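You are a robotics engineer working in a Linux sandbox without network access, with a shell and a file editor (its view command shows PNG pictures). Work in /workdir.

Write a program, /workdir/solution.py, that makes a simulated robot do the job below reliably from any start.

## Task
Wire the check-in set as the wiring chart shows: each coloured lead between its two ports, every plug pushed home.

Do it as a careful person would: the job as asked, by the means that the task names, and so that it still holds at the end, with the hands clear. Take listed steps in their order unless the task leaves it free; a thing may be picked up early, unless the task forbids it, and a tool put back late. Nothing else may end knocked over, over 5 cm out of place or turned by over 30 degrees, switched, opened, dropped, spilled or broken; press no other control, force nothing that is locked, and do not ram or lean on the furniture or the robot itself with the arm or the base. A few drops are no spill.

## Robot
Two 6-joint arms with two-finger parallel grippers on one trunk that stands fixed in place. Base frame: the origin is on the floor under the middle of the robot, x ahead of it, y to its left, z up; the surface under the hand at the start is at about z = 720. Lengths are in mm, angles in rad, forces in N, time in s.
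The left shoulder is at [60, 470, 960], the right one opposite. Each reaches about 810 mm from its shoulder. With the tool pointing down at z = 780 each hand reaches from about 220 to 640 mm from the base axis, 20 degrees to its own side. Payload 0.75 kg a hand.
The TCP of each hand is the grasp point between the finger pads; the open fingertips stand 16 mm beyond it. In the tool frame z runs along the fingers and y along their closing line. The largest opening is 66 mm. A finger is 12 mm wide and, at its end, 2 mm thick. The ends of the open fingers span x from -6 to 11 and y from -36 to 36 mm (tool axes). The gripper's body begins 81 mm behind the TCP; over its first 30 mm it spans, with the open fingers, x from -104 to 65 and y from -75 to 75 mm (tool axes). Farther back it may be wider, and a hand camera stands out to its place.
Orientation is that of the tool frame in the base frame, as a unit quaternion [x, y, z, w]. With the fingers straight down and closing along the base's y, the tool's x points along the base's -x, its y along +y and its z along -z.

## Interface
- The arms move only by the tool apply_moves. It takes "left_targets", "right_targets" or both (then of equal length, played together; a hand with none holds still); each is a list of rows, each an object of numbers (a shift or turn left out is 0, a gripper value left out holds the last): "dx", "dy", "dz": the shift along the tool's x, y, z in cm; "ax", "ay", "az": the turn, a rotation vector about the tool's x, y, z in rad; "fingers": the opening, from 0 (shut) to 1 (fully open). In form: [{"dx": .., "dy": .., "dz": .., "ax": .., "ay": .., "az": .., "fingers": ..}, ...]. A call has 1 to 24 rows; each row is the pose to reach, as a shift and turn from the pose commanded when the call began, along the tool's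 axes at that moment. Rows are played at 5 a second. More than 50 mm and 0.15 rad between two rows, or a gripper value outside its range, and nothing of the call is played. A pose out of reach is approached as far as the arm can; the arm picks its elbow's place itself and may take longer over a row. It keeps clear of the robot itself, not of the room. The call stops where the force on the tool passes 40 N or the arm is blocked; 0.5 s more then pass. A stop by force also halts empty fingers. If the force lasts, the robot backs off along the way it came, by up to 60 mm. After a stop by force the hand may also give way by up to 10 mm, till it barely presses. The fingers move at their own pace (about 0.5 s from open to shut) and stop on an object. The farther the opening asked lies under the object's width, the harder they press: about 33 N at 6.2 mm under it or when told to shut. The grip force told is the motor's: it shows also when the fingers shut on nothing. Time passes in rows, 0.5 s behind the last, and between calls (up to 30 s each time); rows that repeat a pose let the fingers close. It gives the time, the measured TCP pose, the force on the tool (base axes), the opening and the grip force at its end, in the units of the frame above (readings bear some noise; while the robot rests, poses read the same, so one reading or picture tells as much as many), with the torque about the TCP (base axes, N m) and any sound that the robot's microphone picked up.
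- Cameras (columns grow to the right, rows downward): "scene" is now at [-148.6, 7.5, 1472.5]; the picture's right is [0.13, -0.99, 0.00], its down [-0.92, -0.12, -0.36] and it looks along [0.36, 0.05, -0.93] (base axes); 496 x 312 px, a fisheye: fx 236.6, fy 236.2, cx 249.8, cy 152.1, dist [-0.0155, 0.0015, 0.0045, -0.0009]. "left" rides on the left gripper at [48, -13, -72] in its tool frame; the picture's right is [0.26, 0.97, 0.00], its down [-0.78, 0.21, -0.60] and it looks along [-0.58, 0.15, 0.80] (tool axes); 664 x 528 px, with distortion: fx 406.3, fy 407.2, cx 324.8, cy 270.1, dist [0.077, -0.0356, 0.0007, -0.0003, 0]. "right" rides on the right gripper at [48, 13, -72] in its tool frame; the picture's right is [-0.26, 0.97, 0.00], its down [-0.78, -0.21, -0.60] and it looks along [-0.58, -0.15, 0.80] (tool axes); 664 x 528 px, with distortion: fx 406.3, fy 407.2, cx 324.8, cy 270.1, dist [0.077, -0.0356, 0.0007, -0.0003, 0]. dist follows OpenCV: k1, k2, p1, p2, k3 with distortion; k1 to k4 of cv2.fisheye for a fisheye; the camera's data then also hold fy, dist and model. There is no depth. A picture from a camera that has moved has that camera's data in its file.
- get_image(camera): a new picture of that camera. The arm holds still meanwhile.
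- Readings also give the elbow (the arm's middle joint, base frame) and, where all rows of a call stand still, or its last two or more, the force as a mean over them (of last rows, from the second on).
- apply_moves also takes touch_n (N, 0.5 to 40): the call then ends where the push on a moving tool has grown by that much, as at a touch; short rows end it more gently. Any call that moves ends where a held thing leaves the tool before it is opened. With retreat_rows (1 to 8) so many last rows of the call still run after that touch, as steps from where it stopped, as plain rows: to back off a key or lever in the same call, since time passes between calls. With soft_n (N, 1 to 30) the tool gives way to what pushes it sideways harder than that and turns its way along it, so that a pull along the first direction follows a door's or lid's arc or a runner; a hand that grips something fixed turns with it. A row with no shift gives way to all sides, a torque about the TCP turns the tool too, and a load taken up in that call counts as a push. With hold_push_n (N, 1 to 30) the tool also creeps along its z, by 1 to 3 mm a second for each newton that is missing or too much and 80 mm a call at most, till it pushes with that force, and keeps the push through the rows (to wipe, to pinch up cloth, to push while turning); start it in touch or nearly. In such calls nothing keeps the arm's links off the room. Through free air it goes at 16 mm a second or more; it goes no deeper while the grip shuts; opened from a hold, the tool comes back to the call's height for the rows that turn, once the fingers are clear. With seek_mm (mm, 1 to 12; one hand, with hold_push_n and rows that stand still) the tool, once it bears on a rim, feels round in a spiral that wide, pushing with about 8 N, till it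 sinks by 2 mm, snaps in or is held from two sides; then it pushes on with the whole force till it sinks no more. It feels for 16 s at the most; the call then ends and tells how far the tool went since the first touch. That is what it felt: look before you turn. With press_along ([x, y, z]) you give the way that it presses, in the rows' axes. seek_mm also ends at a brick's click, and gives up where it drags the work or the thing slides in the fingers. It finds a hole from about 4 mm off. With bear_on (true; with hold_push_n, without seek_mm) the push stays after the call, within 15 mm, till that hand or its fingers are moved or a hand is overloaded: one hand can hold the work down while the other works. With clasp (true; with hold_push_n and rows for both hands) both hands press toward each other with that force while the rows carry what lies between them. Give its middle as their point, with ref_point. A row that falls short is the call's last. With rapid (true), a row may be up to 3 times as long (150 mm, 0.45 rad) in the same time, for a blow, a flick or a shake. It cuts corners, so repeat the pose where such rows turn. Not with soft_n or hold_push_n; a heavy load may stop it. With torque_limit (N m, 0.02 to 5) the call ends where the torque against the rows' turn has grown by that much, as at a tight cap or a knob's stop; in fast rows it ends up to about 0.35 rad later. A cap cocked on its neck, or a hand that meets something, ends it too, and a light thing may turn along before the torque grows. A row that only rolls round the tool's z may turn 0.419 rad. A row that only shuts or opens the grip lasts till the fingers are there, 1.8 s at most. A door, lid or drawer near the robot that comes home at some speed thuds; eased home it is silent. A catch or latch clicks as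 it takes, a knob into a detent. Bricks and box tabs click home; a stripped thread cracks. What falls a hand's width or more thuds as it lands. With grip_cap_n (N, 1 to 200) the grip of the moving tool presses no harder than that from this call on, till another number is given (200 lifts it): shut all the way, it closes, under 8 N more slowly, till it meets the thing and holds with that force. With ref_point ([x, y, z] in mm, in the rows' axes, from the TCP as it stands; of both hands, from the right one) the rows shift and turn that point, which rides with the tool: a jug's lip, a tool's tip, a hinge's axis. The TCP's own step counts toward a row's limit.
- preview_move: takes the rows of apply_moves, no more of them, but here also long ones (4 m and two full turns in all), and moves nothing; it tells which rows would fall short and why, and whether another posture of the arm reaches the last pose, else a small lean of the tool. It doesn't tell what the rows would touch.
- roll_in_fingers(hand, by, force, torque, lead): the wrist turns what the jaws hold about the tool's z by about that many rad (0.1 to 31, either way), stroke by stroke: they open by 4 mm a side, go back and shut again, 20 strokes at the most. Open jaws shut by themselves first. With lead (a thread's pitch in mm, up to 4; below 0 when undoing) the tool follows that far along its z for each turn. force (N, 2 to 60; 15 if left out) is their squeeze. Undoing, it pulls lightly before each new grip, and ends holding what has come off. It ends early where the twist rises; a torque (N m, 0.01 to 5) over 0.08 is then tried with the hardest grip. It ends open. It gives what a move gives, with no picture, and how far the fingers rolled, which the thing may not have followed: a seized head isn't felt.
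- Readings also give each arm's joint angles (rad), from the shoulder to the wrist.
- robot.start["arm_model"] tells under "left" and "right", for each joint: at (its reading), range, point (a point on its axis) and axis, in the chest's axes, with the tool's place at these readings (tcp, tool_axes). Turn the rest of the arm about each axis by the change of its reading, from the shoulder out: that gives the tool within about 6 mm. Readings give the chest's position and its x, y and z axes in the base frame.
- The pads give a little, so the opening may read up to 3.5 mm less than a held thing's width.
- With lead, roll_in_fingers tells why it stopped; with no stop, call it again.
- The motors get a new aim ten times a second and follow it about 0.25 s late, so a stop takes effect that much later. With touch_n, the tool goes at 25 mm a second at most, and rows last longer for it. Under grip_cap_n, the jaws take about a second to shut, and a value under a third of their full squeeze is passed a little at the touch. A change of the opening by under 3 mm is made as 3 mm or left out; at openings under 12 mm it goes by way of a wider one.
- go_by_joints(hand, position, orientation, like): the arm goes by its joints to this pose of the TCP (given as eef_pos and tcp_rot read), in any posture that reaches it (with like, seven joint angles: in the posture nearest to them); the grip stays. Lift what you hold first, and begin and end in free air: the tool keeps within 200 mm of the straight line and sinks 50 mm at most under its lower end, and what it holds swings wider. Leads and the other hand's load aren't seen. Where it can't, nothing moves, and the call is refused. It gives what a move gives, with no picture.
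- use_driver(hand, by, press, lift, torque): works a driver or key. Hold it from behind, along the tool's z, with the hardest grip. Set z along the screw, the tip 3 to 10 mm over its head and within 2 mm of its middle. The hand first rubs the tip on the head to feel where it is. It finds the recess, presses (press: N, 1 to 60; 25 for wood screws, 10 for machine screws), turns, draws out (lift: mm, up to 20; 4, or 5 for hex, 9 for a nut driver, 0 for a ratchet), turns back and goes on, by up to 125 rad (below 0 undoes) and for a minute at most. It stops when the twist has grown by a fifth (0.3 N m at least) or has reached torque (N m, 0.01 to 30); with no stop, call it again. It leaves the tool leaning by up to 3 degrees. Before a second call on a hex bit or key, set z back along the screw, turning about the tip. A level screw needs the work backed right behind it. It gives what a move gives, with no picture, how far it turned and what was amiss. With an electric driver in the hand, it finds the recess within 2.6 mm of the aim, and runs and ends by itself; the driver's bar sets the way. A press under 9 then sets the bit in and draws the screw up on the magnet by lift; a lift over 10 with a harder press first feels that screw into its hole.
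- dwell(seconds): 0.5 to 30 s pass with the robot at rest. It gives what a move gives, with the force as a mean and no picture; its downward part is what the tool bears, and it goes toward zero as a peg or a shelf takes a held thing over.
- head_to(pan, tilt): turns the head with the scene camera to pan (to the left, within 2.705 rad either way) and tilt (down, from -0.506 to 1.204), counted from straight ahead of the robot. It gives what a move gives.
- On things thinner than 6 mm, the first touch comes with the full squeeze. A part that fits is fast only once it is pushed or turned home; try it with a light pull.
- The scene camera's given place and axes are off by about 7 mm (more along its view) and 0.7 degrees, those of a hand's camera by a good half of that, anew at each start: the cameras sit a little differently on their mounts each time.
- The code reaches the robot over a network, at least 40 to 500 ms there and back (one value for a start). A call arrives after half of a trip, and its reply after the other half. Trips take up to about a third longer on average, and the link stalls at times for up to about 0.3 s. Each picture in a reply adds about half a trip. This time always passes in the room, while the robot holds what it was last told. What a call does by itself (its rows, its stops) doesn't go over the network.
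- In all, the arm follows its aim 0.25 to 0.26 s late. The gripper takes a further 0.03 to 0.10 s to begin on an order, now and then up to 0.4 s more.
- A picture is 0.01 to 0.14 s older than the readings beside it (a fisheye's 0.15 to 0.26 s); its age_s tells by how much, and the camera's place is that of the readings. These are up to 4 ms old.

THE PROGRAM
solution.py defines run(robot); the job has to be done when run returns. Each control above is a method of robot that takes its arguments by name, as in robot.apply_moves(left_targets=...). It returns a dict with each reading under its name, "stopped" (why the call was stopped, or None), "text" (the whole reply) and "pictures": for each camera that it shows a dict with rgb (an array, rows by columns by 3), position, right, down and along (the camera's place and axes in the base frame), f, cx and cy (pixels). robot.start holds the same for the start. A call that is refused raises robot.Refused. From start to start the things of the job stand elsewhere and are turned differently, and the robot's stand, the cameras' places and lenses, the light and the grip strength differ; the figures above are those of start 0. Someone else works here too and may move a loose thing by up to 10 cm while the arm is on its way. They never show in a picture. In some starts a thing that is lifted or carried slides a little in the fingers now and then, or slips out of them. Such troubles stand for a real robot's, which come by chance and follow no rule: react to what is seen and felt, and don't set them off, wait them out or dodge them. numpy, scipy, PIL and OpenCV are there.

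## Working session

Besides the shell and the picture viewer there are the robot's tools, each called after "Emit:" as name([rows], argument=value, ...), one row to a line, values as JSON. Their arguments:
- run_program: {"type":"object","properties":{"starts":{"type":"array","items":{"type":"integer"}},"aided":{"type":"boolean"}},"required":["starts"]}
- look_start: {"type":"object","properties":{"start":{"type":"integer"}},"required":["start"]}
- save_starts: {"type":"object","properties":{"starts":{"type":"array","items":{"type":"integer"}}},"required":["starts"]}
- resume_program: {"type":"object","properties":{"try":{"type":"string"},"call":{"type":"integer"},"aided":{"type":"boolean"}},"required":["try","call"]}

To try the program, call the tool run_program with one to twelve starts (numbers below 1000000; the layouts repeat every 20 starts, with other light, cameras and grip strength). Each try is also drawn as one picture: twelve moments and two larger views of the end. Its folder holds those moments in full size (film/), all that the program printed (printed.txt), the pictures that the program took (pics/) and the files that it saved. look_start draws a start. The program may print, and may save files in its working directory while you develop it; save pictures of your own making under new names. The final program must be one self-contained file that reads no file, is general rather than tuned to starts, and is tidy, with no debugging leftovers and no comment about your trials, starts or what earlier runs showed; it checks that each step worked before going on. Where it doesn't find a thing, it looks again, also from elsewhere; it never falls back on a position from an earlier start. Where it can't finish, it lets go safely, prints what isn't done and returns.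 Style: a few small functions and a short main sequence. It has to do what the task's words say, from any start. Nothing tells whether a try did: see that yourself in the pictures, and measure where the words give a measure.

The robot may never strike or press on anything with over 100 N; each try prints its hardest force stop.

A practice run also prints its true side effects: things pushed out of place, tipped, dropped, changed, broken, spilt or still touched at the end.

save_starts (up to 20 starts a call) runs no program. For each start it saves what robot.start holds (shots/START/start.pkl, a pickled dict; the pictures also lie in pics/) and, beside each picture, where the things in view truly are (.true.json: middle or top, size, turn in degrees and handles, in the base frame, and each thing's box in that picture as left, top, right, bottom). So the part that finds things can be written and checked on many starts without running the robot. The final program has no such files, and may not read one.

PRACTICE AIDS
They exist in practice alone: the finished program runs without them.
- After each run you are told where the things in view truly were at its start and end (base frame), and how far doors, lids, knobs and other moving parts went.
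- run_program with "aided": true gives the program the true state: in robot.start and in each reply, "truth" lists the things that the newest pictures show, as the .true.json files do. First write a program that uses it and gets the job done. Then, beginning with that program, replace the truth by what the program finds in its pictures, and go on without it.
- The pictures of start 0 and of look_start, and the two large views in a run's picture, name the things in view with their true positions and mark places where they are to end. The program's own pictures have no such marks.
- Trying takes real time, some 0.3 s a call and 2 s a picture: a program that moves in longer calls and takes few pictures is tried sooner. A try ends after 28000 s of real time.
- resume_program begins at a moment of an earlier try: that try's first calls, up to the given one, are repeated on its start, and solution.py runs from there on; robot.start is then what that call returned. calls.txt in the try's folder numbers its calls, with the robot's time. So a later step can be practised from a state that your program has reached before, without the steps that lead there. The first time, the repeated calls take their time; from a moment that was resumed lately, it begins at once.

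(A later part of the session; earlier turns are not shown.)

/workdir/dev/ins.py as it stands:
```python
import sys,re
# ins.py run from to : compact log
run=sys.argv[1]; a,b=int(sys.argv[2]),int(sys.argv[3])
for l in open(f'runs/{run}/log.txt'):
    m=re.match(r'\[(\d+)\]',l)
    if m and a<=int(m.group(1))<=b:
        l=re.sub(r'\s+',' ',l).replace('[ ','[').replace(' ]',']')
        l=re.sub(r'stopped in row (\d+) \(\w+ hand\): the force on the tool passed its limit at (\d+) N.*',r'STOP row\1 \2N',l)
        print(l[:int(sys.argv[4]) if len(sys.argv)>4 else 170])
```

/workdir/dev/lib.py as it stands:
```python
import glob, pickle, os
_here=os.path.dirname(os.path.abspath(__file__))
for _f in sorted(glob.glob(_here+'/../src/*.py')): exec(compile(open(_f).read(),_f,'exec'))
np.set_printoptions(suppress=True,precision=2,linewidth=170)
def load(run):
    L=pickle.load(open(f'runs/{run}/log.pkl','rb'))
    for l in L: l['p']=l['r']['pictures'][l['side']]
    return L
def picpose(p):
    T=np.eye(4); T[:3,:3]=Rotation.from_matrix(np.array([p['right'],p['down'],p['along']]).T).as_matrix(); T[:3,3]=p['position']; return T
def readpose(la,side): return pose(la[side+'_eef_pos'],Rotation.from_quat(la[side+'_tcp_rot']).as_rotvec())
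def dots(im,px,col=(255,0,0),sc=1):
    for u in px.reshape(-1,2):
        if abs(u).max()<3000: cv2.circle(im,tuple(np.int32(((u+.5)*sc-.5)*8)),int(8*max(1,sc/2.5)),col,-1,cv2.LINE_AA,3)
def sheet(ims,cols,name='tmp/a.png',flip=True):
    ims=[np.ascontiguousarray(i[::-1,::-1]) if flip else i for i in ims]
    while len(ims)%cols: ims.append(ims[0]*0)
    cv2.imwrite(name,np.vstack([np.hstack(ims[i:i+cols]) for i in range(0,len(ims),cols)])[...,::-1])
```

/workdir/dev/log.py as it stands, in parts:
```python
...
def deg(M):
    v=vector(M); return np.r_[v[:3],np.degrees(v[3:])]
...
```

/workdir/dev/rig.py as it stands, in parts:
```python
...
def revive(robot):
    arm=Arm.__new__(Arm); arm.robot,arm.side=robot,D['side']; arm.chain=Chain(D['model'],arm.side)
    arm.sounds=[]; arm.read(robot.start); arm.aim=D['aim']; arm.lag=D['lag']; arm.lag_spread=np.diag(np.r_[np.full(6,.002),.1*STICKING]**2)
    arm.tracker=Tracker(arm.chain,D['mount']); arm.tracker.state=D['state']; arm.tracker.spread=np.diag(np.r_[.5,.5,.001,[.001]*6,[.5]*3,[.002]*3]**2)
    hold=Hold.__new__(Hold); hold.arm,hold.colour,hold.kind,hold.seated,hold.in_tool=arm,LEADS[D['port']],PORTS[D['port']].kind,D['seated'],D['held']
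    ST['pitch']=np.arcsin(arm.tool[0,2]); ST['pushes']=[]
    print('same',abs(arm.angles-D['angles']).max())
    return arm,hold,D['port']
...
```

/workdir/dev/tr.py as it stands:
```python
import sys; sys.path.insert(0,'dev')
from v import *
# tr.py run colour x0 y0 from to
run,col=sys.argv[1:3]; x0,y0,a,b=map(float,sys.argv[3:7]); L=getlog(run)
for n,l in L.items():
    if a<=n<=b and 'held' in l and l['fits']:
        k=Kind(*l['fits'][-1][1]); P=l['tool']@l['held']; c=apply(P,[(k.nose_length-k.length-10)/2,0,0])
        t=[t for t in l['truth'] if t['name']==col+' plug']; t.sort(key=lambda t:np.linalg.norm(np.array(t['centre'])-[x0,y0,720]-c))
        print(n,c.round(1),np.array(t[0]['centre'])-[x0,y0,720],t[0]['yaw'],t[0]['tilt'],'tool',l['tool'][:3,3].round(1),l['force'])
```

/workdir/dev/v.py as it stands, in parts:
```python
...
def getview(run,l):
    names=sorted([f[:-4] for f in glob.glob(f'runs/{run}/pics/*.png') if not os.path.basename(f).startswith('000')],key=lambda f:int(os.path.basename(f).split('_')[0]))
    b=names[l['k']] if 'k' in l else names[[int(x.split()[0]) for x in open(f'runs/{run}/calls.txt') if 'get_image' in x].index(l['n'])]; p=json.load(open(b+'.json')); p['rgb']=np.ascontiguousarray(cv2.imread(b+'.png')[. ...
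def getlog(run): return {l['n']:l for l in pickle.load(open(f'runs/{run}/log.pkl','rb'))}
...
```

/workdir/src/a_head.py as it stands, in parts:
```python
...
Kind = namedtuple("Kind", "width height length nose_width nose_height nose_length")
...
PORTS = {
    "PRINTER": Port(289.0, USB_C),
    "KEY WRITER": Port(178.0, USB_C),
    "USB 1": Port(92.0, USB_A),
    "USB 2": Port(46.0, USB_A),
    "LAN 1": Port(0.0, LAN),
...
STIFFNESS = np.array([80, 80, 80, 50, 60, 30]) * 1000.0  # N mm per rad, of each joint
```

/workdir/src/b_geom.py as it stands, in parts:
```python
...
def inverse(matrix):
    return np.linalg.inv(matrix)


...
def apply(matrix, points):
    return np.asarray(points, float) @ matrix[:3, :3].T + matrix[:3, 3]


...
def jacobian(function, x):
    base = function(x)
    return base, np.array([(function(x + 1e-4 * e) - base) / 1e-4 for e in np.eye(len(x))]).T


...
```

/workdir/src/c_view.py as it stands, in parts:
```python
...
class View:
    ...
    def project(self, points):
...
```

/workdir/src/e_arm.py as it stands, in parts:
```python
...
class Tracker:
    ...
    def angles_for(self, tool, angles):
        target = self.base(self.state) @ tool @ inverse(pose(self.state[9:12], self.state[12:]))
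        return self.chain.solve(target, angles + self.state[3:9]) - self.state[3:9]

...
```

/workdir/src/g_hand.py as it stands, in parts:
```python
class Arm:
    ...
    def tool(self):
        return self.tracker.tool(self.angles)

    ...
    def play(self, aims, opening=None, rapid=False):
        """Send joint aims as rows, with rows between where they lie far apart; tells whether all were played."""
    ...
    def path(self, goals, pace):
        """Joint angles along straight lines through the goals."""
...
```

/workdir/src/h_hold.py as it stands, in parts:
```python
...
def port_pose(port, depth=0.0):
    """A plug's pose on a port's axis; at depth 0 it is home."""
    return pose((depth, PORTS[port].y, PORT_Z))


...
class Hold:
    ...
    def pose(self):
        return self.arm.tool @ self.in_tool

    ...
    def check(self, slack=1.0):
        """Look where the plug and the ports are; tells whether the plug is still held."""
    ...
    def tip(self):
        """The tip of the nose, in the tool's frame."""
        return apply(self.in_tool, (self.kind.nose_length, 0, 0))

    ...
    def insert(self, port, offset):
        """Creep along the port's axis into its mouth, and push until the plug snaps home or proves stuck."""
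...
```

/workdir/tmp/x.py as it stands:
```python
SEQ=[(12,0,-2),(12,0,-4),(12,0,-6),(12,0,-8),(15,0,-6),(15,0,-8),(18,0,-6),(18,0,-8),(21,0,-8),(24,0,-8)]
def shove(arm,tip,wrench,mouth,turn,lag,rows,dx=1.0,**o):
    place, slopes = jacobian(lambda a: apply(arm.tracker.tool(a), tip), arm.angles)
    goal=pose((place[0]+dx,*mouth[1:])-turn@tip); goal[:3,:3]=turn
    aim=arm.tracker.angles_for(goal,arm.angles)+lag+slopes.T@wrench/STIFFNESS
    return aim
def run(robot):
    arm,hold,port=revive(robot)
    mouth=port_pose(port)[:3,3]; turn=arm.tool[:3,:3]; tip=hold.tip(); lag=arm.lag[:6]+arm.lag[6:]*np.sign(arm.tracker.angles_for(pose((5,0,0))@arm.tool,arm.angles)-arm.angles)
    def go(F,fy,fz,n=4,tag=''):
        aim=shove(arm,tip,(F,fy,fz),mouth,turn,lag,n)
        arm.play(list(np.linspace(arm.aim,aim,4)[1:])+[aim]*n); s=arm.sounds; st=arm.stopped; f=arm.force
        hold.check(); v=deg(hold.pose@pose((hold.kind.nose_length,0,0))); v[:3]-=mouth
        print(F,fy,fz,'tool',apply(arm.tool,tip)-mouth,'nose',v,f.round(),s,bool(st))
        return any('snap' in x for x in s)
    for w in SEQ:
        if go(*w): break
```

```bash
cd /workdir && cat > dev/x1.py <<'E'
def shove(arm,tip,wrench,mouth,turn,lag,rows,dx=1.0,**o):
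    place, slopes = jacobian(lambda a: apply(arm.tracker.tool(a), tip), arm.angles)
    goal=pose((place[0]+dx,*mouth[1:])-turn@tip); goal[:3,:3]=turn
    aim=arm.tracker.angles_for(goal,arm.angles)+lag+slopes.T@wrench/STIFFNESS
    return aim
def run(robot):
    arm,hold,port=revive(robot)
    mouth=port_pose(port)[:3,3]; turn=arm.tool[:3,:3]; tip=hold.tip(); lag=arm.lag[:6]+arm.lag[6:]*np.sign(arm.tracker.angles_for(pose((5,0,0))@arm.tool,arm.angles)-arm.angles)
    def go(F,fy,fz,n=4,tag=''):
        aim=shove(arm,tip,(F,fy,fz),mouth,turn,lag,n)
        arm.play(list(np.linspace(arm.aim,aim,4)[1:])+[aim]*n); s=arm.sounds; st=arm.stopped; f=arm.force
        hold.check(); v=deg(hold.pose@pose((hold.kind.nose_length,0,0))); v[:3]-=mouth
        print(F,fy,fz,'tool',apply(arm.tool,tip)-mouth,'nose',v,f.round(),s,bool(st))
        return any('snap' in x for x in s)
    for w in SEQ:
        if go(*w): break
E
(echo "SEQ=[(12,0,-2),(12,0,-4),(12,0,-6),(12,0,-8),(15,0,-6),(15,0,-8),(18,0,-6),(18,0,-8),(21,0,-8),(24,0,-8)]"; cat dev/x1.py) > tmp/x.py; python3 dev/rig.py 011_start2 572 "LAN 2" tmp/x.py
```

```text
(no output)
```

Emit:
resume_program(try="011_start2", call=572, aided=true)

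```text
start 2: the program ran to its end; ended at 757 s after 4 calls; force stops 0; side effects: checkin blue lead a is still touched; picture: runs/013_start2/film.png
truly, at the start (base frame, mm): green lead middle [267.0, 183.0, 723.0]; green plug middle [394.0, 206.0, 725.0], turned -111.0 degrees; green plug middle [348.0, 82.0, 725.0], turned -110.0 degrees; orange lead middle [320.0, 77.0, 724.0]; orange plug middle [448.0, 85.0, 725.0], turned -117.0 degrees; orange plug middle [388.0, -32.0, 725.0], turned -117.0 degrees; blue lead middle [249.0, 3.0, 724.0]; blue plug middle [378.0, 27.0, 727.0], turned -110.0 degrees; blue plug middle [333.0, -97.0, 727.0], turned -110.0 degrees; red lead middle [319.0, -323.0, 723.0]; red plug middle [445.0, -292.0, 726.0], turned -107.0 degrees; red plug middle [406.0, -418.0, 726.0], turned -107.0 degrees; short rail middle [325.0, 397.0, 728.0], turned 0.0 degrees; short rail middle [325.0, 443.0, 728.0], turned 0.0 degrees
truly, at the end (base frame, mm): green lead middle [306.0, 194.0, 732.0]; green plug middle [466.0, 238.0, 761.0], turned -90.0 degrees; green plug middle [326.0, 60.0, 725.0], turned -129.0 degrees; orange lead middle [292.0, 39.0, 732.0]; orange plug middle [466.0, -4.0, 761.0], turned -90.0 degrees; blue lead middle [310.0, -57.0, 735.0]; blue plug middle [469.0, -96.0, 762.0], turned -90.0 degrees; red lead middle [365.0, -248.0, 741.0]; red plug middle [466.0, -142.0, 761.0], turned -90.0 degrees; wiring chart middle [733.0, -59.0, 853.0], turned -82.0 degrees; short rail middle [325.0, 397.0, 728.0], turned 0.0 degrees; short rail middle [325.0, 443.0, 728.0], turned 0.0 degrees; long rail middle [380.0, 489.0, 728.0], turned 0.0 degrees; long rail middle [380.0, 535.0, 728.0], turned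 0.0 degrees; side wall middle [425.0, 588.0, 754.0], turned 0.0 degrees; side wall middle [425.0, 632.0, 754.0], turned 0.0 degrees
same 0.00037483816754990684
12 0 -2 tool [10.4 -0.  -0. ] nose [10.5 -0.1 -0.1  0.1  0.1  0.7] [-26. -14.   5.] [] False
12 0 -4 tool [12.6 -0.2 -0.2] nose [12.7 -0.2 -0.3 -0.1  0.2  0.7] [-26. -16.  12.] ['heard: snap'] False
calls 4 t 756.8 cpu 1
```

```bash
cd /workdir && python3 dev/ins.py 011_start3 70 84 140; python3 dev/ins.py 011_start0 72 84 140;python3 dev/ins.py 011_start1 455 460 140
```

```text
[70] creep -5.4 [-7.2 -0.1 0.2] [-1. 0.1] 
[71] creep -4.0 [-7. -0.1 0.3] [-1. 0.1] 
[72] nose [-6.6 -0.1 0.2 0.2 1.1 0.2] in [17.9 0.4 -15.4 0. -0.6 -0.3] (33, 37) 1 m 11 F [-9. 6. 2.] w 12.8 
[73] creep -2.6 [-5.1 0.2 0.8] [-1. -0.] 
[74] creep -1.2 [-3.9 0.2 0.7] [-1.1 -0.3] 
[75] creep 0.2 [-2.6 -0.9 0.5] [-1.1 -0.5] 
[76] creep 1.6 [-0.2 0.5 0.7] [-0.8 -0.7] 
[77] press 3 [2.7 -0.6 2.1] [-1.3 -1.4] [-0.3 -0.1 0.5] 
[78] nose [2.4 -0.6 2.3 0.1 1.2 0.3] in [17.7 0.3 -15.3 0.1 -0.3 -0.5] (26, 37) 1 m 0 F [-11. 6. 5.] w 12.8 
[79] press 6 [2.7 -2.6 0.2] [-0.8 -3.6] [-0.2 0.3 0.5] 
[80] nose [2.3 -2.8 0.6 0.2 1.5 0.] in [17.5 0.2 -15.1 0.2 -0.3 -0.7] (28, 37) 1 m 0 F [-22. 11. 7.] w 12.8 
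[81] press 10 [2.6 -2.6 0.3] [1.8 -3.9] [-0.1 0.2 0.4] 
[82] nose [2.2 -2.8 0.6 0.4 1.4 -0.1] in [17.5 0.2 -15.1 0.2 -0.3 -0.7] (24, 37) 2 m 0 F [-26. 9. 4.] w 12.8 
[83] press 14 [2.7 -2.5 0.3] [4.3 -4.2] [-0.2 0.2 0.4] 
[84] nose [2. -2.8 0.6 0.4 1.7 -0.] in [17.2 0.2 -15.1 0.3 -0.1 -0.7] (31, 37) 1 m 0 F [-23. 3. 3.] w 12.8 
[72] creep -5.4 [-6.1 -0.3 0.2] [0.6 0.6] 
[73] creep -4.0 [-4.7 -0.2 0.2] [0.7 0.6] 
[74] nose [-4.7 -0.4 0.2 0.4 0.6 0.3] in [19.8 0.4 -14.8 0.3 -0.5 -0.3] (36, 39) 1 m 40 F [-10. 12. 4.] w 15.8 
[75] creep -2.6 [-3.5 -0.6 -0.1] [0.9 0.5] 
[76] creep -1.2 [-2.6 -0.5 0.7] [1.1 0.5] 
[77] creep 0.2 [-0.7 -0.4 0.1] [1.3 0.3] 
[78] creep 1.6 [0.5 0.4 -0.5] [1.4 0.3] 
[79] press 3 [1.3 0.6 -0.6] [1. 0.7] [0. 0. -0.1] 
[80] nose [1.5 0.3 -0.5 0.4 0.3 0.] in [19.9 0.4 -14.7 0.3 -0.8 -0.4] (37, 39) 1 m 42 F [-14. 14. 2.] w 15.8 
[81] press 6 [2.9 0.2 -0.5] [0.7 1.4] [-0. -0.1 -0.3] 
[82] nose [2.7 0.1 -0.5 0.5 0.4 0.1] in [19.7 0.3 -14.7 0.4 -0.6 -0.5] (36, 39) 1 m 46 F [-18. 14. 1.] w 15.8 
[83] press 10 [3.7 0.2 -0.7] [0.5 2.] [-0. -0.1 -0.3] 
[84] nose [3.7 0.1 -0.4 0.4 0.3 0.1] in [19.6 0.3 -14.6 0.4 -0.6 -0.4] (33, 39) 1 m 46 F [-22. 16. -2.] w 15.8 
[455] creep 1.6 [-0.5 0.4 -0.4] [-2.3 0.1] 
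[456] press 3 [0.8 0.3 -0.4] [-2.7 0.5] [-0.3 0.5 -0.] 
[457] nose [0.4 0.2 0. -0. -0.1 0.2] in [18.3 0. -18.2 0.4 -0.4 0.1] (26, 33) 1 m 47 F [-13. -7. 2.] w 11.9 
[458] press 6 [1.8 -0.2 -0.2] [-2.7 1.] [-0.3 0.3 -0.1] 
[459] nose [1.4 0.3 0.1 0. 0.1 0.2] in [18.1 0.1 -18.1 0.4 -0.1 0.1] (25, 33) 1 m 49 F [-14. -6. 2.] w 11.9 
[460] press 10 [3.3 0.2 0.4] [-2.8 1.4] [-0.3 0.4 -0.2] 
```

```bash
cd /workdir && python3 dev/tr.py 011_start3 green 531 -100 40 95; python3 dev/ins.py 011_start3 41 68 140 | grep -v creep; python3 dev/v.py 011_start3 4 0.7 0 54 56 58 63 68 72 78 84
```

```text
52 [-41.4 334.9  26.9] [-43. 333.  27.] -95.0 90 tool [-43.8 334.7  41.9] [ 6.5 -4.1 -7.7]
54 [-65.  289.6  81. ] [-67. 287.  82.] -90.0 89 tool [-67.6 289.   96.4] [-6.1  7.2  2.6]
56 [-50.4 286.6  39.4] [-53. 285.  41.] -89.0 89 tool [-53.  286.2  54.8] [-6.8  5.3  2.2]
58 [-41.8 288.5  40.2] [-44. 287.  42.] -90.0 88 tool [-44.  287.9  55.5] [-8.3  6.7  2.3]
63 [-35.2 288.2  40.3] [-38. 287.  42.] -89.0 88 tool [-37.4 287.6  55.8] [-7.5  5.8  2.4]
68 [-30.2 289.3  42.3] [-33. 288.  44.] -89.0 88 tool [-32.7 288.7  58.1] [-9.6  5.7  2.7]
72 [-27.6 288.8  41.6] [-31. 287.  44.] -89.0 88 tool [-30.1 288.3  57.2] [-9.2  6.4  2.4]
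78 [-18.6 288.3  43.7] [-22. 287.  45.] -89.0 88 tool [-20.9 287.8  59.2] [-10.6   6.5   5.1]
80 [-18.7 286.2  42.1] [-22. 285.  44.] -89.0 88 tool [-20.7 285.7  57.3] [-21.7  10.7   7.3]
82 [-18.8 286.2  42.1] [-22. 285.  44.] -89.0 88 tool [-20.8 285.8  57.4] [-25.7   9.    4.3]
84 [-19.  286.2  42.3] [-22. 285.  44.] -89.0 88 tool [-20.7 285.8  57.4] [-23.    2.7   3.3]
86 [-18.6 286.6  42.1] [-22. 285.  44.] -89.0 86 tool [-18.9 286.   58. ] [-26.    0.6   0.5]
88 [ -6.8 286.2  48.4] [-20. 284.  53.] -90.0 64 tool [ -7.6 286.   64.2] [-31.    1.3  -4.9]
90 [ -7.4 285.4  48. ] [-20. 284.  53.] -90.0 64 tool [ -8.2 285.1  63.9] [ 1.4 -1.9  0.5]
92 [ -7.3 284.9  47.2] [-20. 283.  52.] -90.0 64 tool [ -8.1 284.7  63.1] [ 0.7 -1.4 -0.1]
[41] PICK [41] l25 gC [-22, 332, -5] r16 
[52] nose [-20.5 43.8 -13.8 0. -0.7 -5.7] in [17.4 0.4 -14.8 -0. -0.6 -0.] (29, 36) 1 m 0 F [6. -4. -8.] w 12.8 
[52] PICKED True 12.8 (29, 36) 
[54] nose [-44. 0.6 40.2 -0.1 -0.7 -0.1] in [17.8 0.5 -15.1 -0.1 -1.1 -0.1] (31, 37) 1 m 0 F [-6. 7. 3.] w 12.8 
[56] nose [-29.4 -2.4 -1.5 -0.1 -0.4 -0.2] in [17.9 0.3 -15. -0.1 -1.5 -0.6] (32, 37) 1 m 33 F [-7. 5. 2.] w 12.8 
[58] nose [-20.8 -0.5 -0.9 -0. 0.3 -0.] in [17.7 0.4 -14.9 -0.3 -1.3 -0.3] (27, 37) 1 m 25 F [-8. 7. 2.] w 12.8 
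[63] nose [-14.2 -0.6 -1.2 0. 1.3 0.4] in [17.6 0.5 -15.4 -0.2 -0.4 -0.1] (32, 37) 1 m 19 F [-8. 6. 2.] w 12.8 
[68] nose [-9.3 0.3 0.9 0.2 1.1 0.] in [18. 0.4 -15.6 -0.1 -0.6 -0.4] (32, 37) 1 m 10 F [-10. 6. 3.] w 12.8 
```

View /workdir/tmp/a.png

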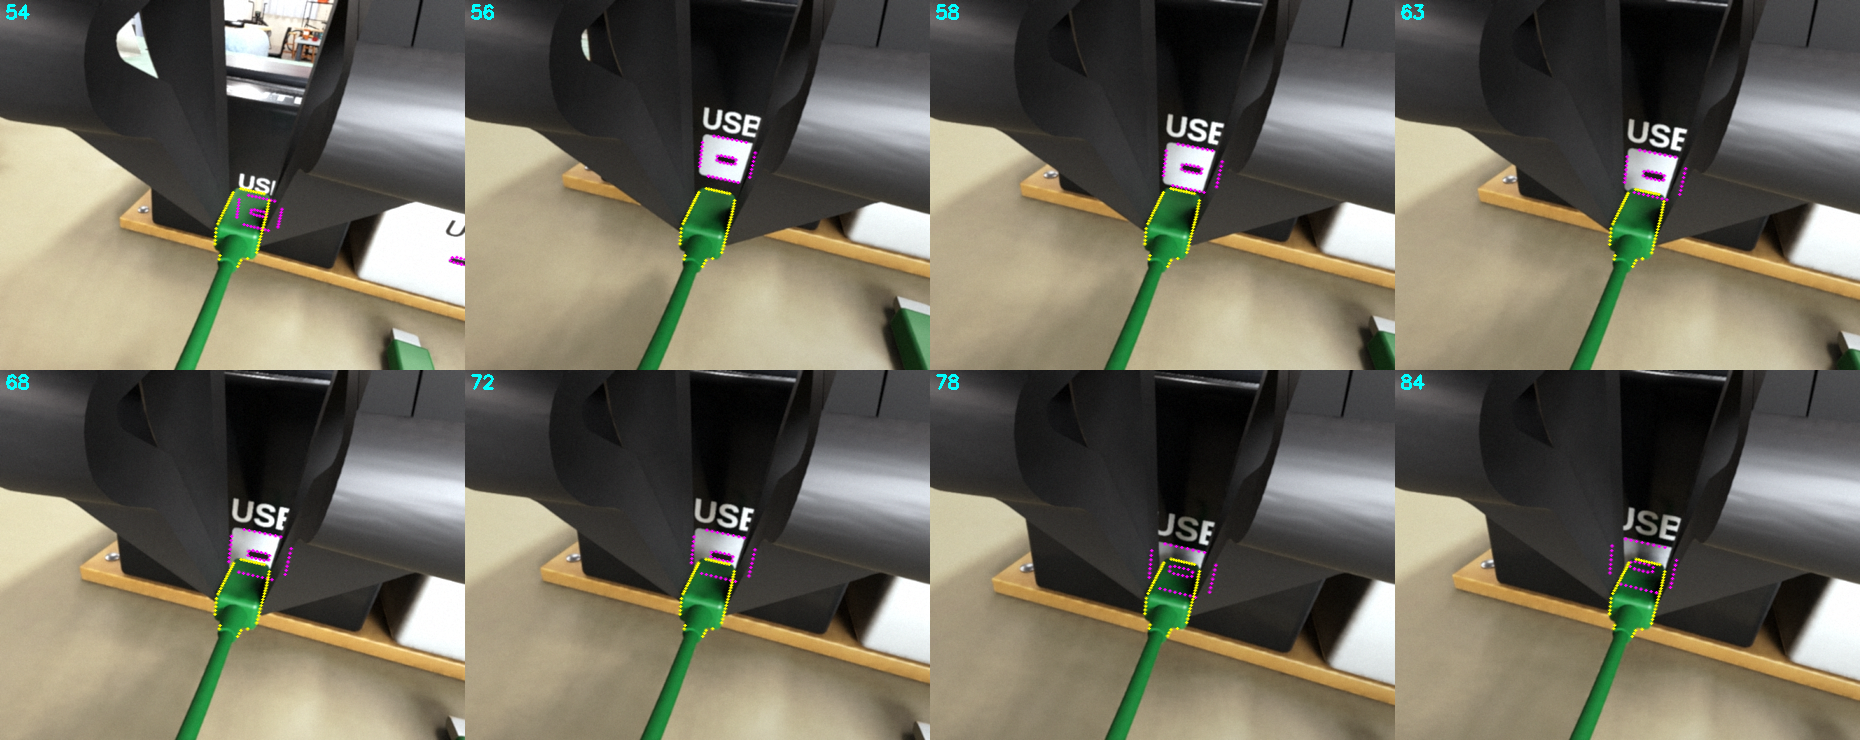

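```bash
cd /workdir && python3 - <<'E'
import json,glob
seen={}
for f in glob.glob('shots/0/**/*.true.json',recursive=True):
    d=json.load(open(f)); d=d if isinstance(d,list) else d.get('things',d)
    for t in d:
        if 'lead' in t['name'] or 'plug' in t['name']: continue
        seen[str({k:v for k,v in t.items() if k!='box'})]=1
for s in seen: print(s[:230])
E
python3 dev/v.py 011_start3 3 0.9 0 20 22 26 30 32 36; cat dev/lib.py
```

```text
{'name': 'short rail', 'centre': [375.0, 397.0, 728.0], 'size': [148.0, 14.0, 16.0], 'yaw': 0.0, 'tilt': 0, 'foot_top_z': [720.0, 736.0]}
import glob, pickle, os
_here=os.path.dirname(os.path.abspath(__file__))
for _f in sorted(glob.glob(_here+'/../src/*.py')): exec(compile(open(_f).read(),_f,'exec'))
np.set_printoptions(suppress=True,precision=2,linewidth=170)
def load(run):
    L=pickle.load(open(f'runs/{run}/log.pkl','rb'))
    for l in L: l['p']=l['r']['pictures'][l['side']]
    return L
def picpose(p):
    T=np.eye(4); T[:3,:3]=Rotation.from_matrix(np.array([p['right'],p['down'],p['along']]).T).as_matrix(); T[:3,3]=p['position']; return T
def readpose(la,side): return pose(la[side+'_eef_pos'],Rotation.from_quat(la[side+'_tcp_rot']).as_rotvec())
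def dots(im,px,col=(255,0,0),sc=1):
    for u in px.reshape(-1,2):
        if abs(u).max()<3000: cv2.circle(im,tuple(np.int32(((u+.5)*sc-.5)*8)),int(8*max(1,sc/2.5)),col,-1,cv2.LINE_AA,3)
def sheet(ims,cols,name='tmp/a.png',flip=True):
    ims=[np.ascontiguousarray(i[::-1,::-1]) if flip else i for i in ims]
    while len(ims)%cols: ims.append(ims[0]*0)
    cv2.imwrite(name,np.vstack([np.hstack(ims[i:i+cols]) for i in range(0,len(ims),cols)])[...,::-1])
```

View /workdir/tmp/a.png

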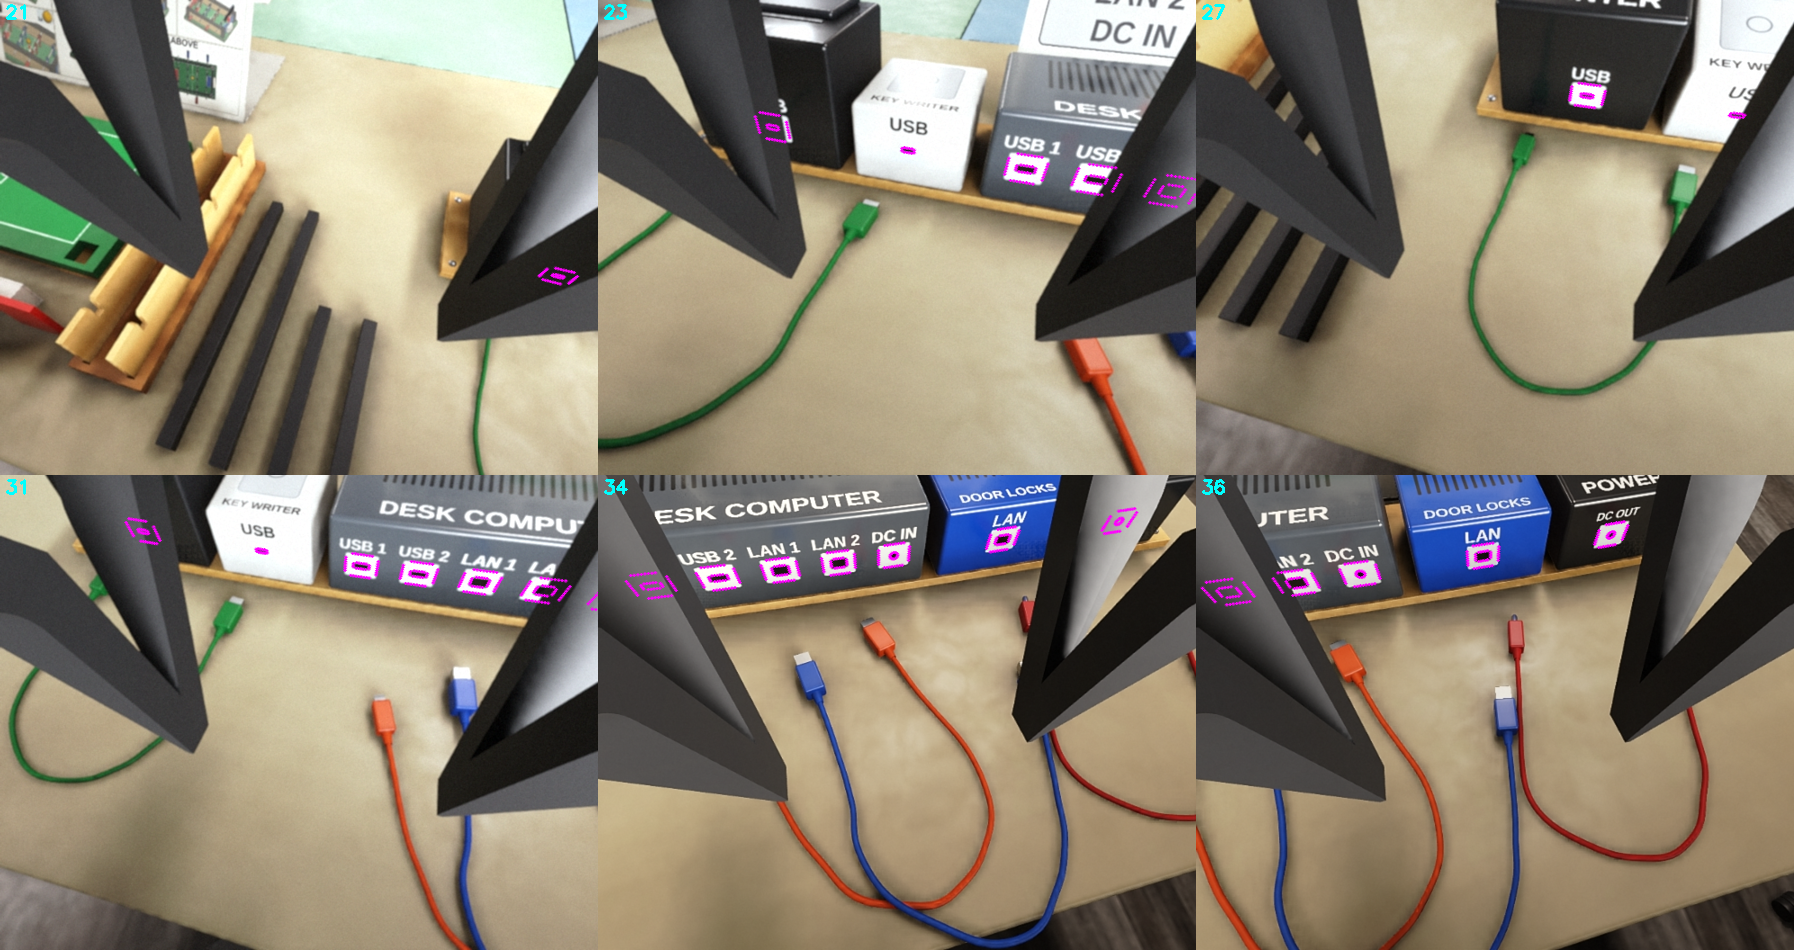

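```bash
cd /workdir && cat > dev/err.py <<'E'
import sys; sys.path.insert(0,'dev')
from v import *
ORG={}
def origin(run):
    L=getlog(run); s=np.median([l['state'][:2] for l in L.values()],axis=0)
    return np.array([481 if s[0]<506 else 531, -50 if s[1]>-75 else -100,720])
if __name__=='__main__':
  rows={}
  for run in sys.argv[1:]:
    L=getlog(run); o=origin(run); E={}
    for n,l in L.items():
        if 'held' in l and l['fits'] and l['truth']:
            k=Kind(*l['fits'][-1][1]); col=l['fits'][-1][0]; P=l['tool']@l['held']; c=apply(P,[(k.nose_length-k.length-10)/2,0,0]); tip=apply(P,[k.nose_length,0,0])
            port=min(PORTS,key=lambda p:abs(PORTS[p].y-tip[1]))
            if not(-22<tip[0]<-2 and abs(tip[2]-41)<4 and abs(tip[1]-PORTS[port].y)<5): continue
            t=[t for t in l['truth'] if t['name']==col+' plug']; t.sort(key=lambda t:np.linalg.norm(np.array(t['centre'])-o-c))
            if t: E.setdefault(port,[]).append(np.r_[c-(np.array(t[0]['centre'])-o),l['m']])
    for p,e in E.items(): rows.setdefault(p,[]).append(np.mean(e[:4],axis=0))
  np.set_printoptions(precision=1)
  for p in PORTS:
    if p in rows: print(f'{p:11}',*[f'({r[0]:4.1f} {r[1]:4.1f} {r[2]:4.1f} m{r[3]:.0f})' for r in rows[p]])
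E
python3 dev/err.py 011_start0 011_start1 011_start2 011_start3; grep -h MEASURE runs/011*/log.txt | sed 's/.*MEASURE//' | sort
```

```text
PRINTER     ( 0.3  1.3  2.0 m10) ( 1.4  1.0 -0.7 m14) (-0.2  0.9  0.4 m9) ( 2.8  1.5 -1.9 m16)
KEY WRITER  ( 1.0  0.1 -0.1 m40) ( 0.4  0.2 -0.2 m41) ( 0.8  0.2  0.2 m51) ( 0.9  0.2  0.0 m24)
USB 1       ( 1.3  0.4 -0.6 m41) ( 1.3 -0.0 -0.8 m52) ( 0.4  0.1 -0.1 m34) ( 1.5  0.7 -0.5 m33)
USB 2       ( 0.2  0.2 -0.3 m42) (-0.1  0.2  0.1 m70) (-0.1  0.3  0.4 m46) ( 0.4  0.4 -0.2 m45)
LAN 2       ( 0.4 -0.2 -0.3 m32) ( 0.0  0.1  0.0 m31) ( 1.2 -0.6 -0.8 m24) ( 0.7 -0.3 -0.4 m32)
DC IN       (-0.1 -0.1  0.0 m67) (-0.1  0.3 -0.0 m51) ( 0.4 -0.0 -0.2 m56) ( 0.8 -0.0 -0.5 m75)
DOOR LOCKS  ( 0.6 -0.1 -0.0 m42) ( 1.8 -0.1 -0.6 m48) ( 0.9 -0.5 -0.4 m27) ( 0.9 -0.3  0.1 m35)
POWER       ( 0.2  0.0  0.2 m18) ( 0.3 -0.2 -0.0 m12) ( 0.3 -0.5 -0.5 m15) ( 1.4 -0.0 -1.1 m20)
 DC IN [ 0.2 -0.1 -0. ] [-0.1 -0.8 -0.9] (36, 49)
 DC IN [ 0.4 -0.3 -0. ] [-0.   0.7 -0.1] (38, 48)
 DC IN [-0.2 -0.2 -0. ] [ 0.   0.2 -0.4] (38, 49)
 DC IN [-4.1  0.1 -0.1] [ 0.1 -0.4 -0.7] (15, 47)
 DOOR LOCKS [ 0.2  0.2 -0. ] [ 0.1  0.6 -0.3] (38, 56)
 DOOR LOCKS [ 0.3  0.3 -0. ] [ 0.   0.3 -0.5] (38, 56)
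 DOOR LOCKS [-0.   0.4 -0. ] [ 0.   0.  -1.6] (39, 54)
 DOOR LOCKS [-0.3  0.2 -0.1] [ 0.2  2.7 -0.1] (40, 57)
 KEY WRITER [ 0.2  0.1 -0. ] [-0.1  0.7  0.7] (39, 45)
 KEY WRITER [-0.5  1.   0. ] [-0.1  0.4  0.5] (47, 48)
 KEY WRITER [-1.3 -0.2 -0.1] [0.1 0.5 0.3] (36, 48)
 KEY WRITER [0.3 0.9 0. ] [0.  0.1 0.3] (47, 47)
 LAN 2 [ 0.1  0.2 -0. ] [-0.   0.8  0.3] (48, 54)
 LAN 2 [ 0.2  0.  -0.1] [ 0.1  0.2 -0.6] (46, 55)
 LAN 2 [ 0.6 -0.1 -0. ] [-0.1  0.2  0.2] (33, 56)
 LAN 2 [-2.1  0.  -0.1] [-0.1 -0.  -0.4] (43, 56)
 POWER [-0.1 -0.3  0. ] [ 0.2  0.6 -0.3] (32, 49)
 POWER [-0.2 -0.1  0. ] [0.  0.3 0. ] (43, 47)
 POWER [-0.3 -0.1 -0. ] [-0.3 -2.1  0.6] (43, 51)
 POWER [-0.9 -0.1 -0.1] [ 0.1  1.2 -0.2] (44, 49)
 PRINTER [-0.1 -0.  -0. ] [-0.  -0.2  1. ] (42, 47)
 PRINTER [-4.  -0.3 -0.1] [ 0.2 -1.   1.5] (34, 52)
 PRINTER [-5.3 -0.7 -0.1] [ 0.1 -0.2  3.3] (36, 46)
 PRINTER [0. 0. 0.] [0. 0. 0.] (0, 50)
 USB 1 [-0.4  0.3 -0. ] [-0.1  0.6  0.1] (55, 57)
 USB 1 [-0.4 -0.  -0.1] [-0.1  1.4  0.5] (40, 54)
 USB 1 [-0.5 -0.1 -0.1] [0.  2.4 0.5] (45, 53)
 USB 1 [-5.8  0.6 -0.1] [ 0.2 -1.6 -1.8] (48, 55)
 USB 2 [ 0.1 -0.1 -0. ] [0.2 2.1 0.6] (46, 51)
 USB 2 [-0.2  0.4  0. ] [0.  0.4 0.1] (54, 55)
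 USB 2 [-0.2 -0.3 -0. ] [0.1 2.1 0.7] (50, 53)
 USB 2 [-1.4 -0.  -0.1] [ 0.  -0.7 -0.9] (46, 56)
```

```bash
cd /workdir && cat > dev/mosaic.py <<'E'
import sys; sys.path.insert(0,'dev')
from v import *
# rectify onto the plane x=0
def rect(run,n,y0,y1,z0=-15,z1=75,sc=5):
    L=getlog(run); l=L[n]; v,p=getview(run,l); cam=l['tool']@l['mount']
    Z,Y=np.meshgrid(np.arange(z1,z0,-1/sc),np.arange(y1,y0,-1/sc),indexing='ij')
    px=v.project(apply(inverse(cam),np.stack([0*Y,Y,Z],-1))).astype(np.float32)
    im=cv2.remap((255*(p['rgb']/255.)**.6).astype(np.uint8),px,None,cv2.INTER_CUBIC)
    for y in range(int(y0//10*10),int(y1),10): cv2.line(im,(int((y1-y)*sc),0),(int((y1-y)*sc),6+6*(y%50==0)),(255,0,0))
    for z in range(-10,z1,10): cv2.line(im,(0,int((z1-z)*sc)),(6+6*(z%50==0),int((z1-z)*sc)),(255,0,0))
    cv2.putText(im,f"{run[-1]} {n} {cam[:3,3].round()}",(20,30),0,.5,(0,255,255),1)
    return im
if __name__=='__main__':
    ims=[]
    for r,ns in (('011_start3',(27,58)),('011_start2',(300,306)),('011_start1',(370,377))):
        L=getlog(r)
        for n in ns: ims.append(rect(r,min(k for k in L if k>=n),190,370))
    sheet(ims,2,flip=False)
E
python3 dev/mosaic.py
```

```text
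(no output)
```

View /workdir/tmp/a.png

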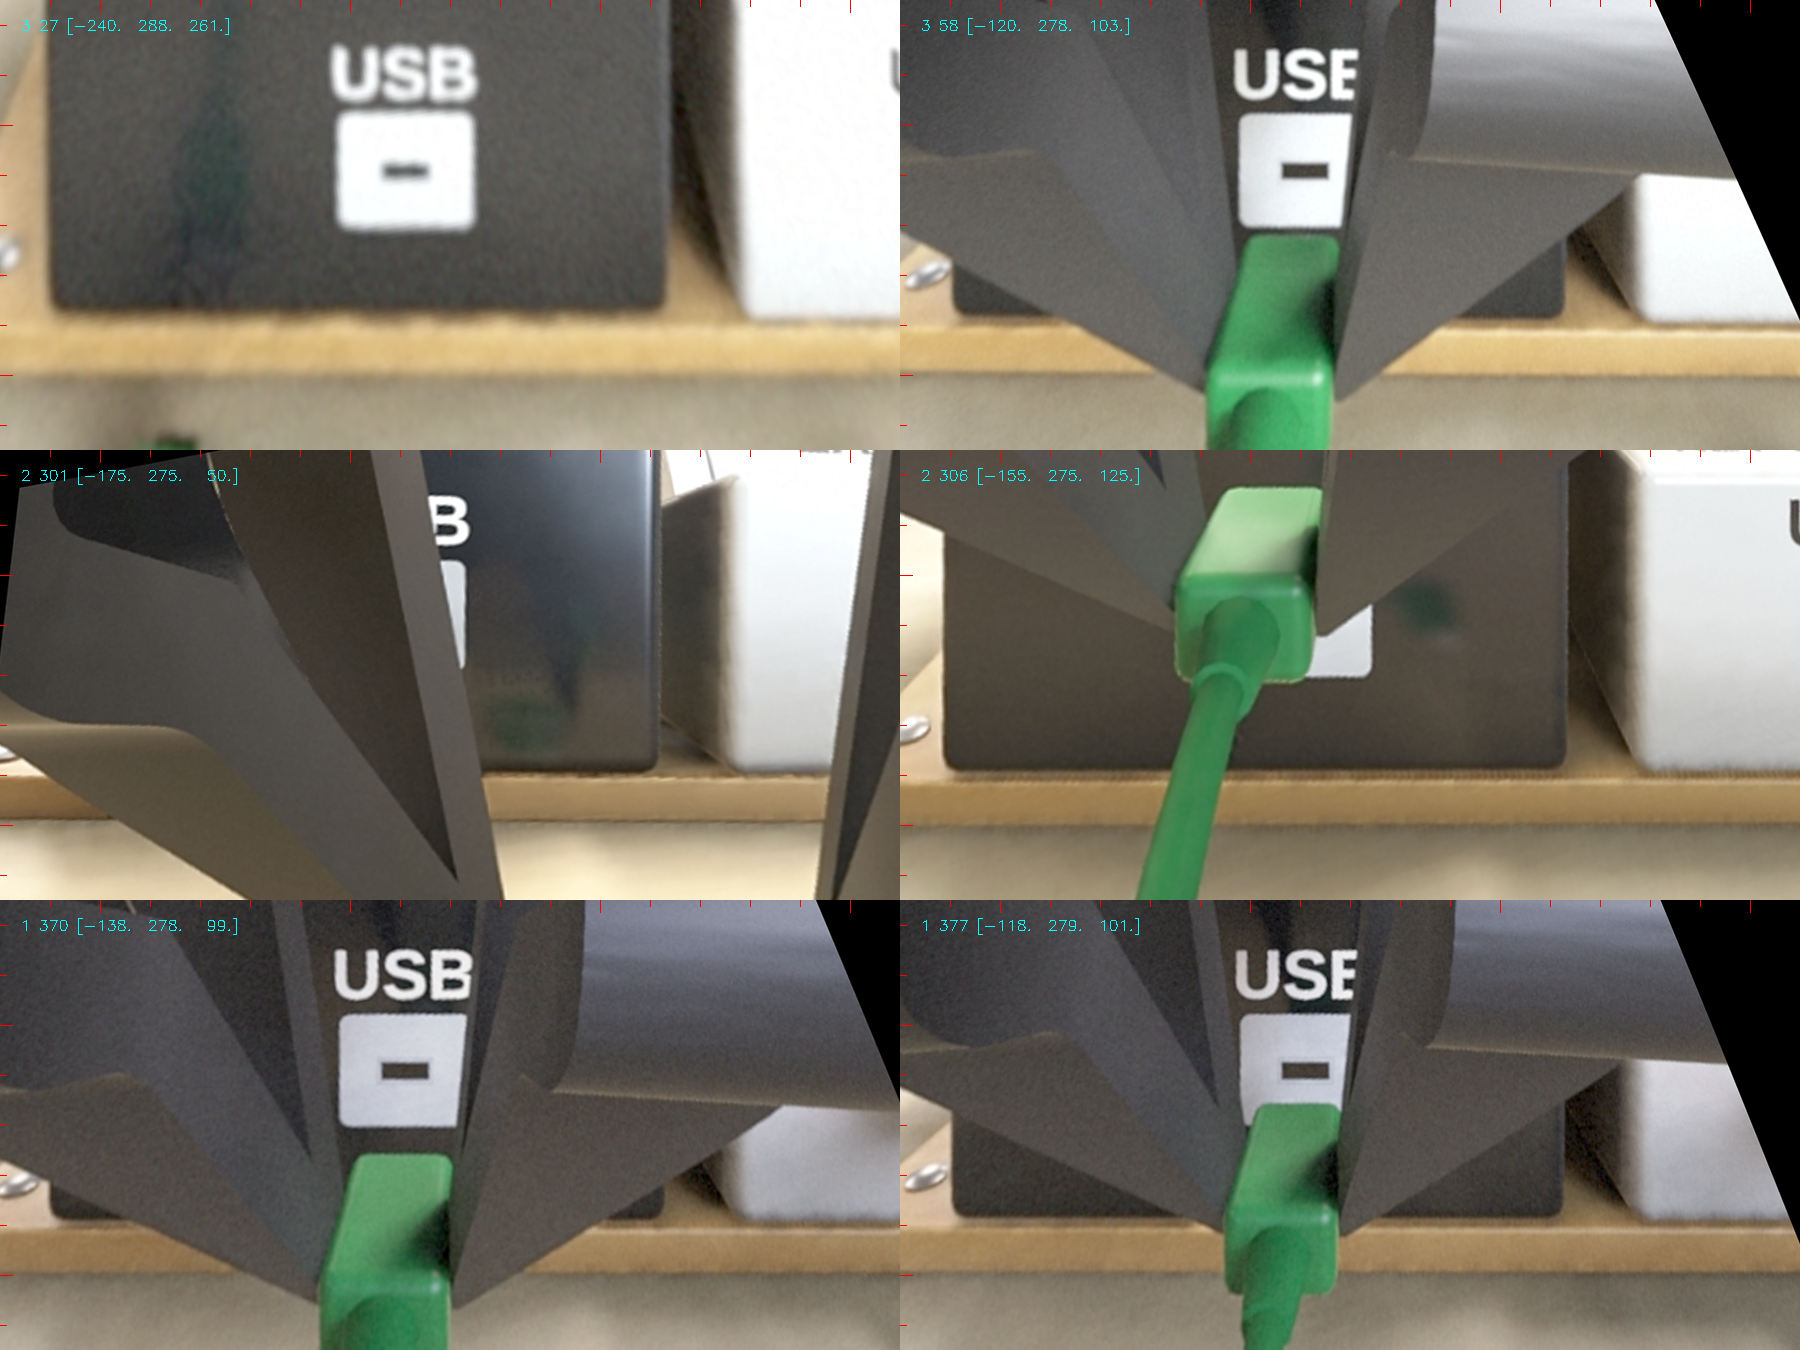

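```bash
cd /workdir && python3 - <<'E'
import sys; sys.path.insert(0,'dev')
from mosaic import *
ims=[]
for r,ns in (('011_start3',(36,352)),('011_start0',(530,537)),('011_start1',(40,504))):
    L=getlog(r)
    for n in ns: ims.append(rect(r,min(k for k in L if k>=n),-360,-135,sc=4))
sheet(ims,2,flip=False)
E
```

```text
(no output)
```

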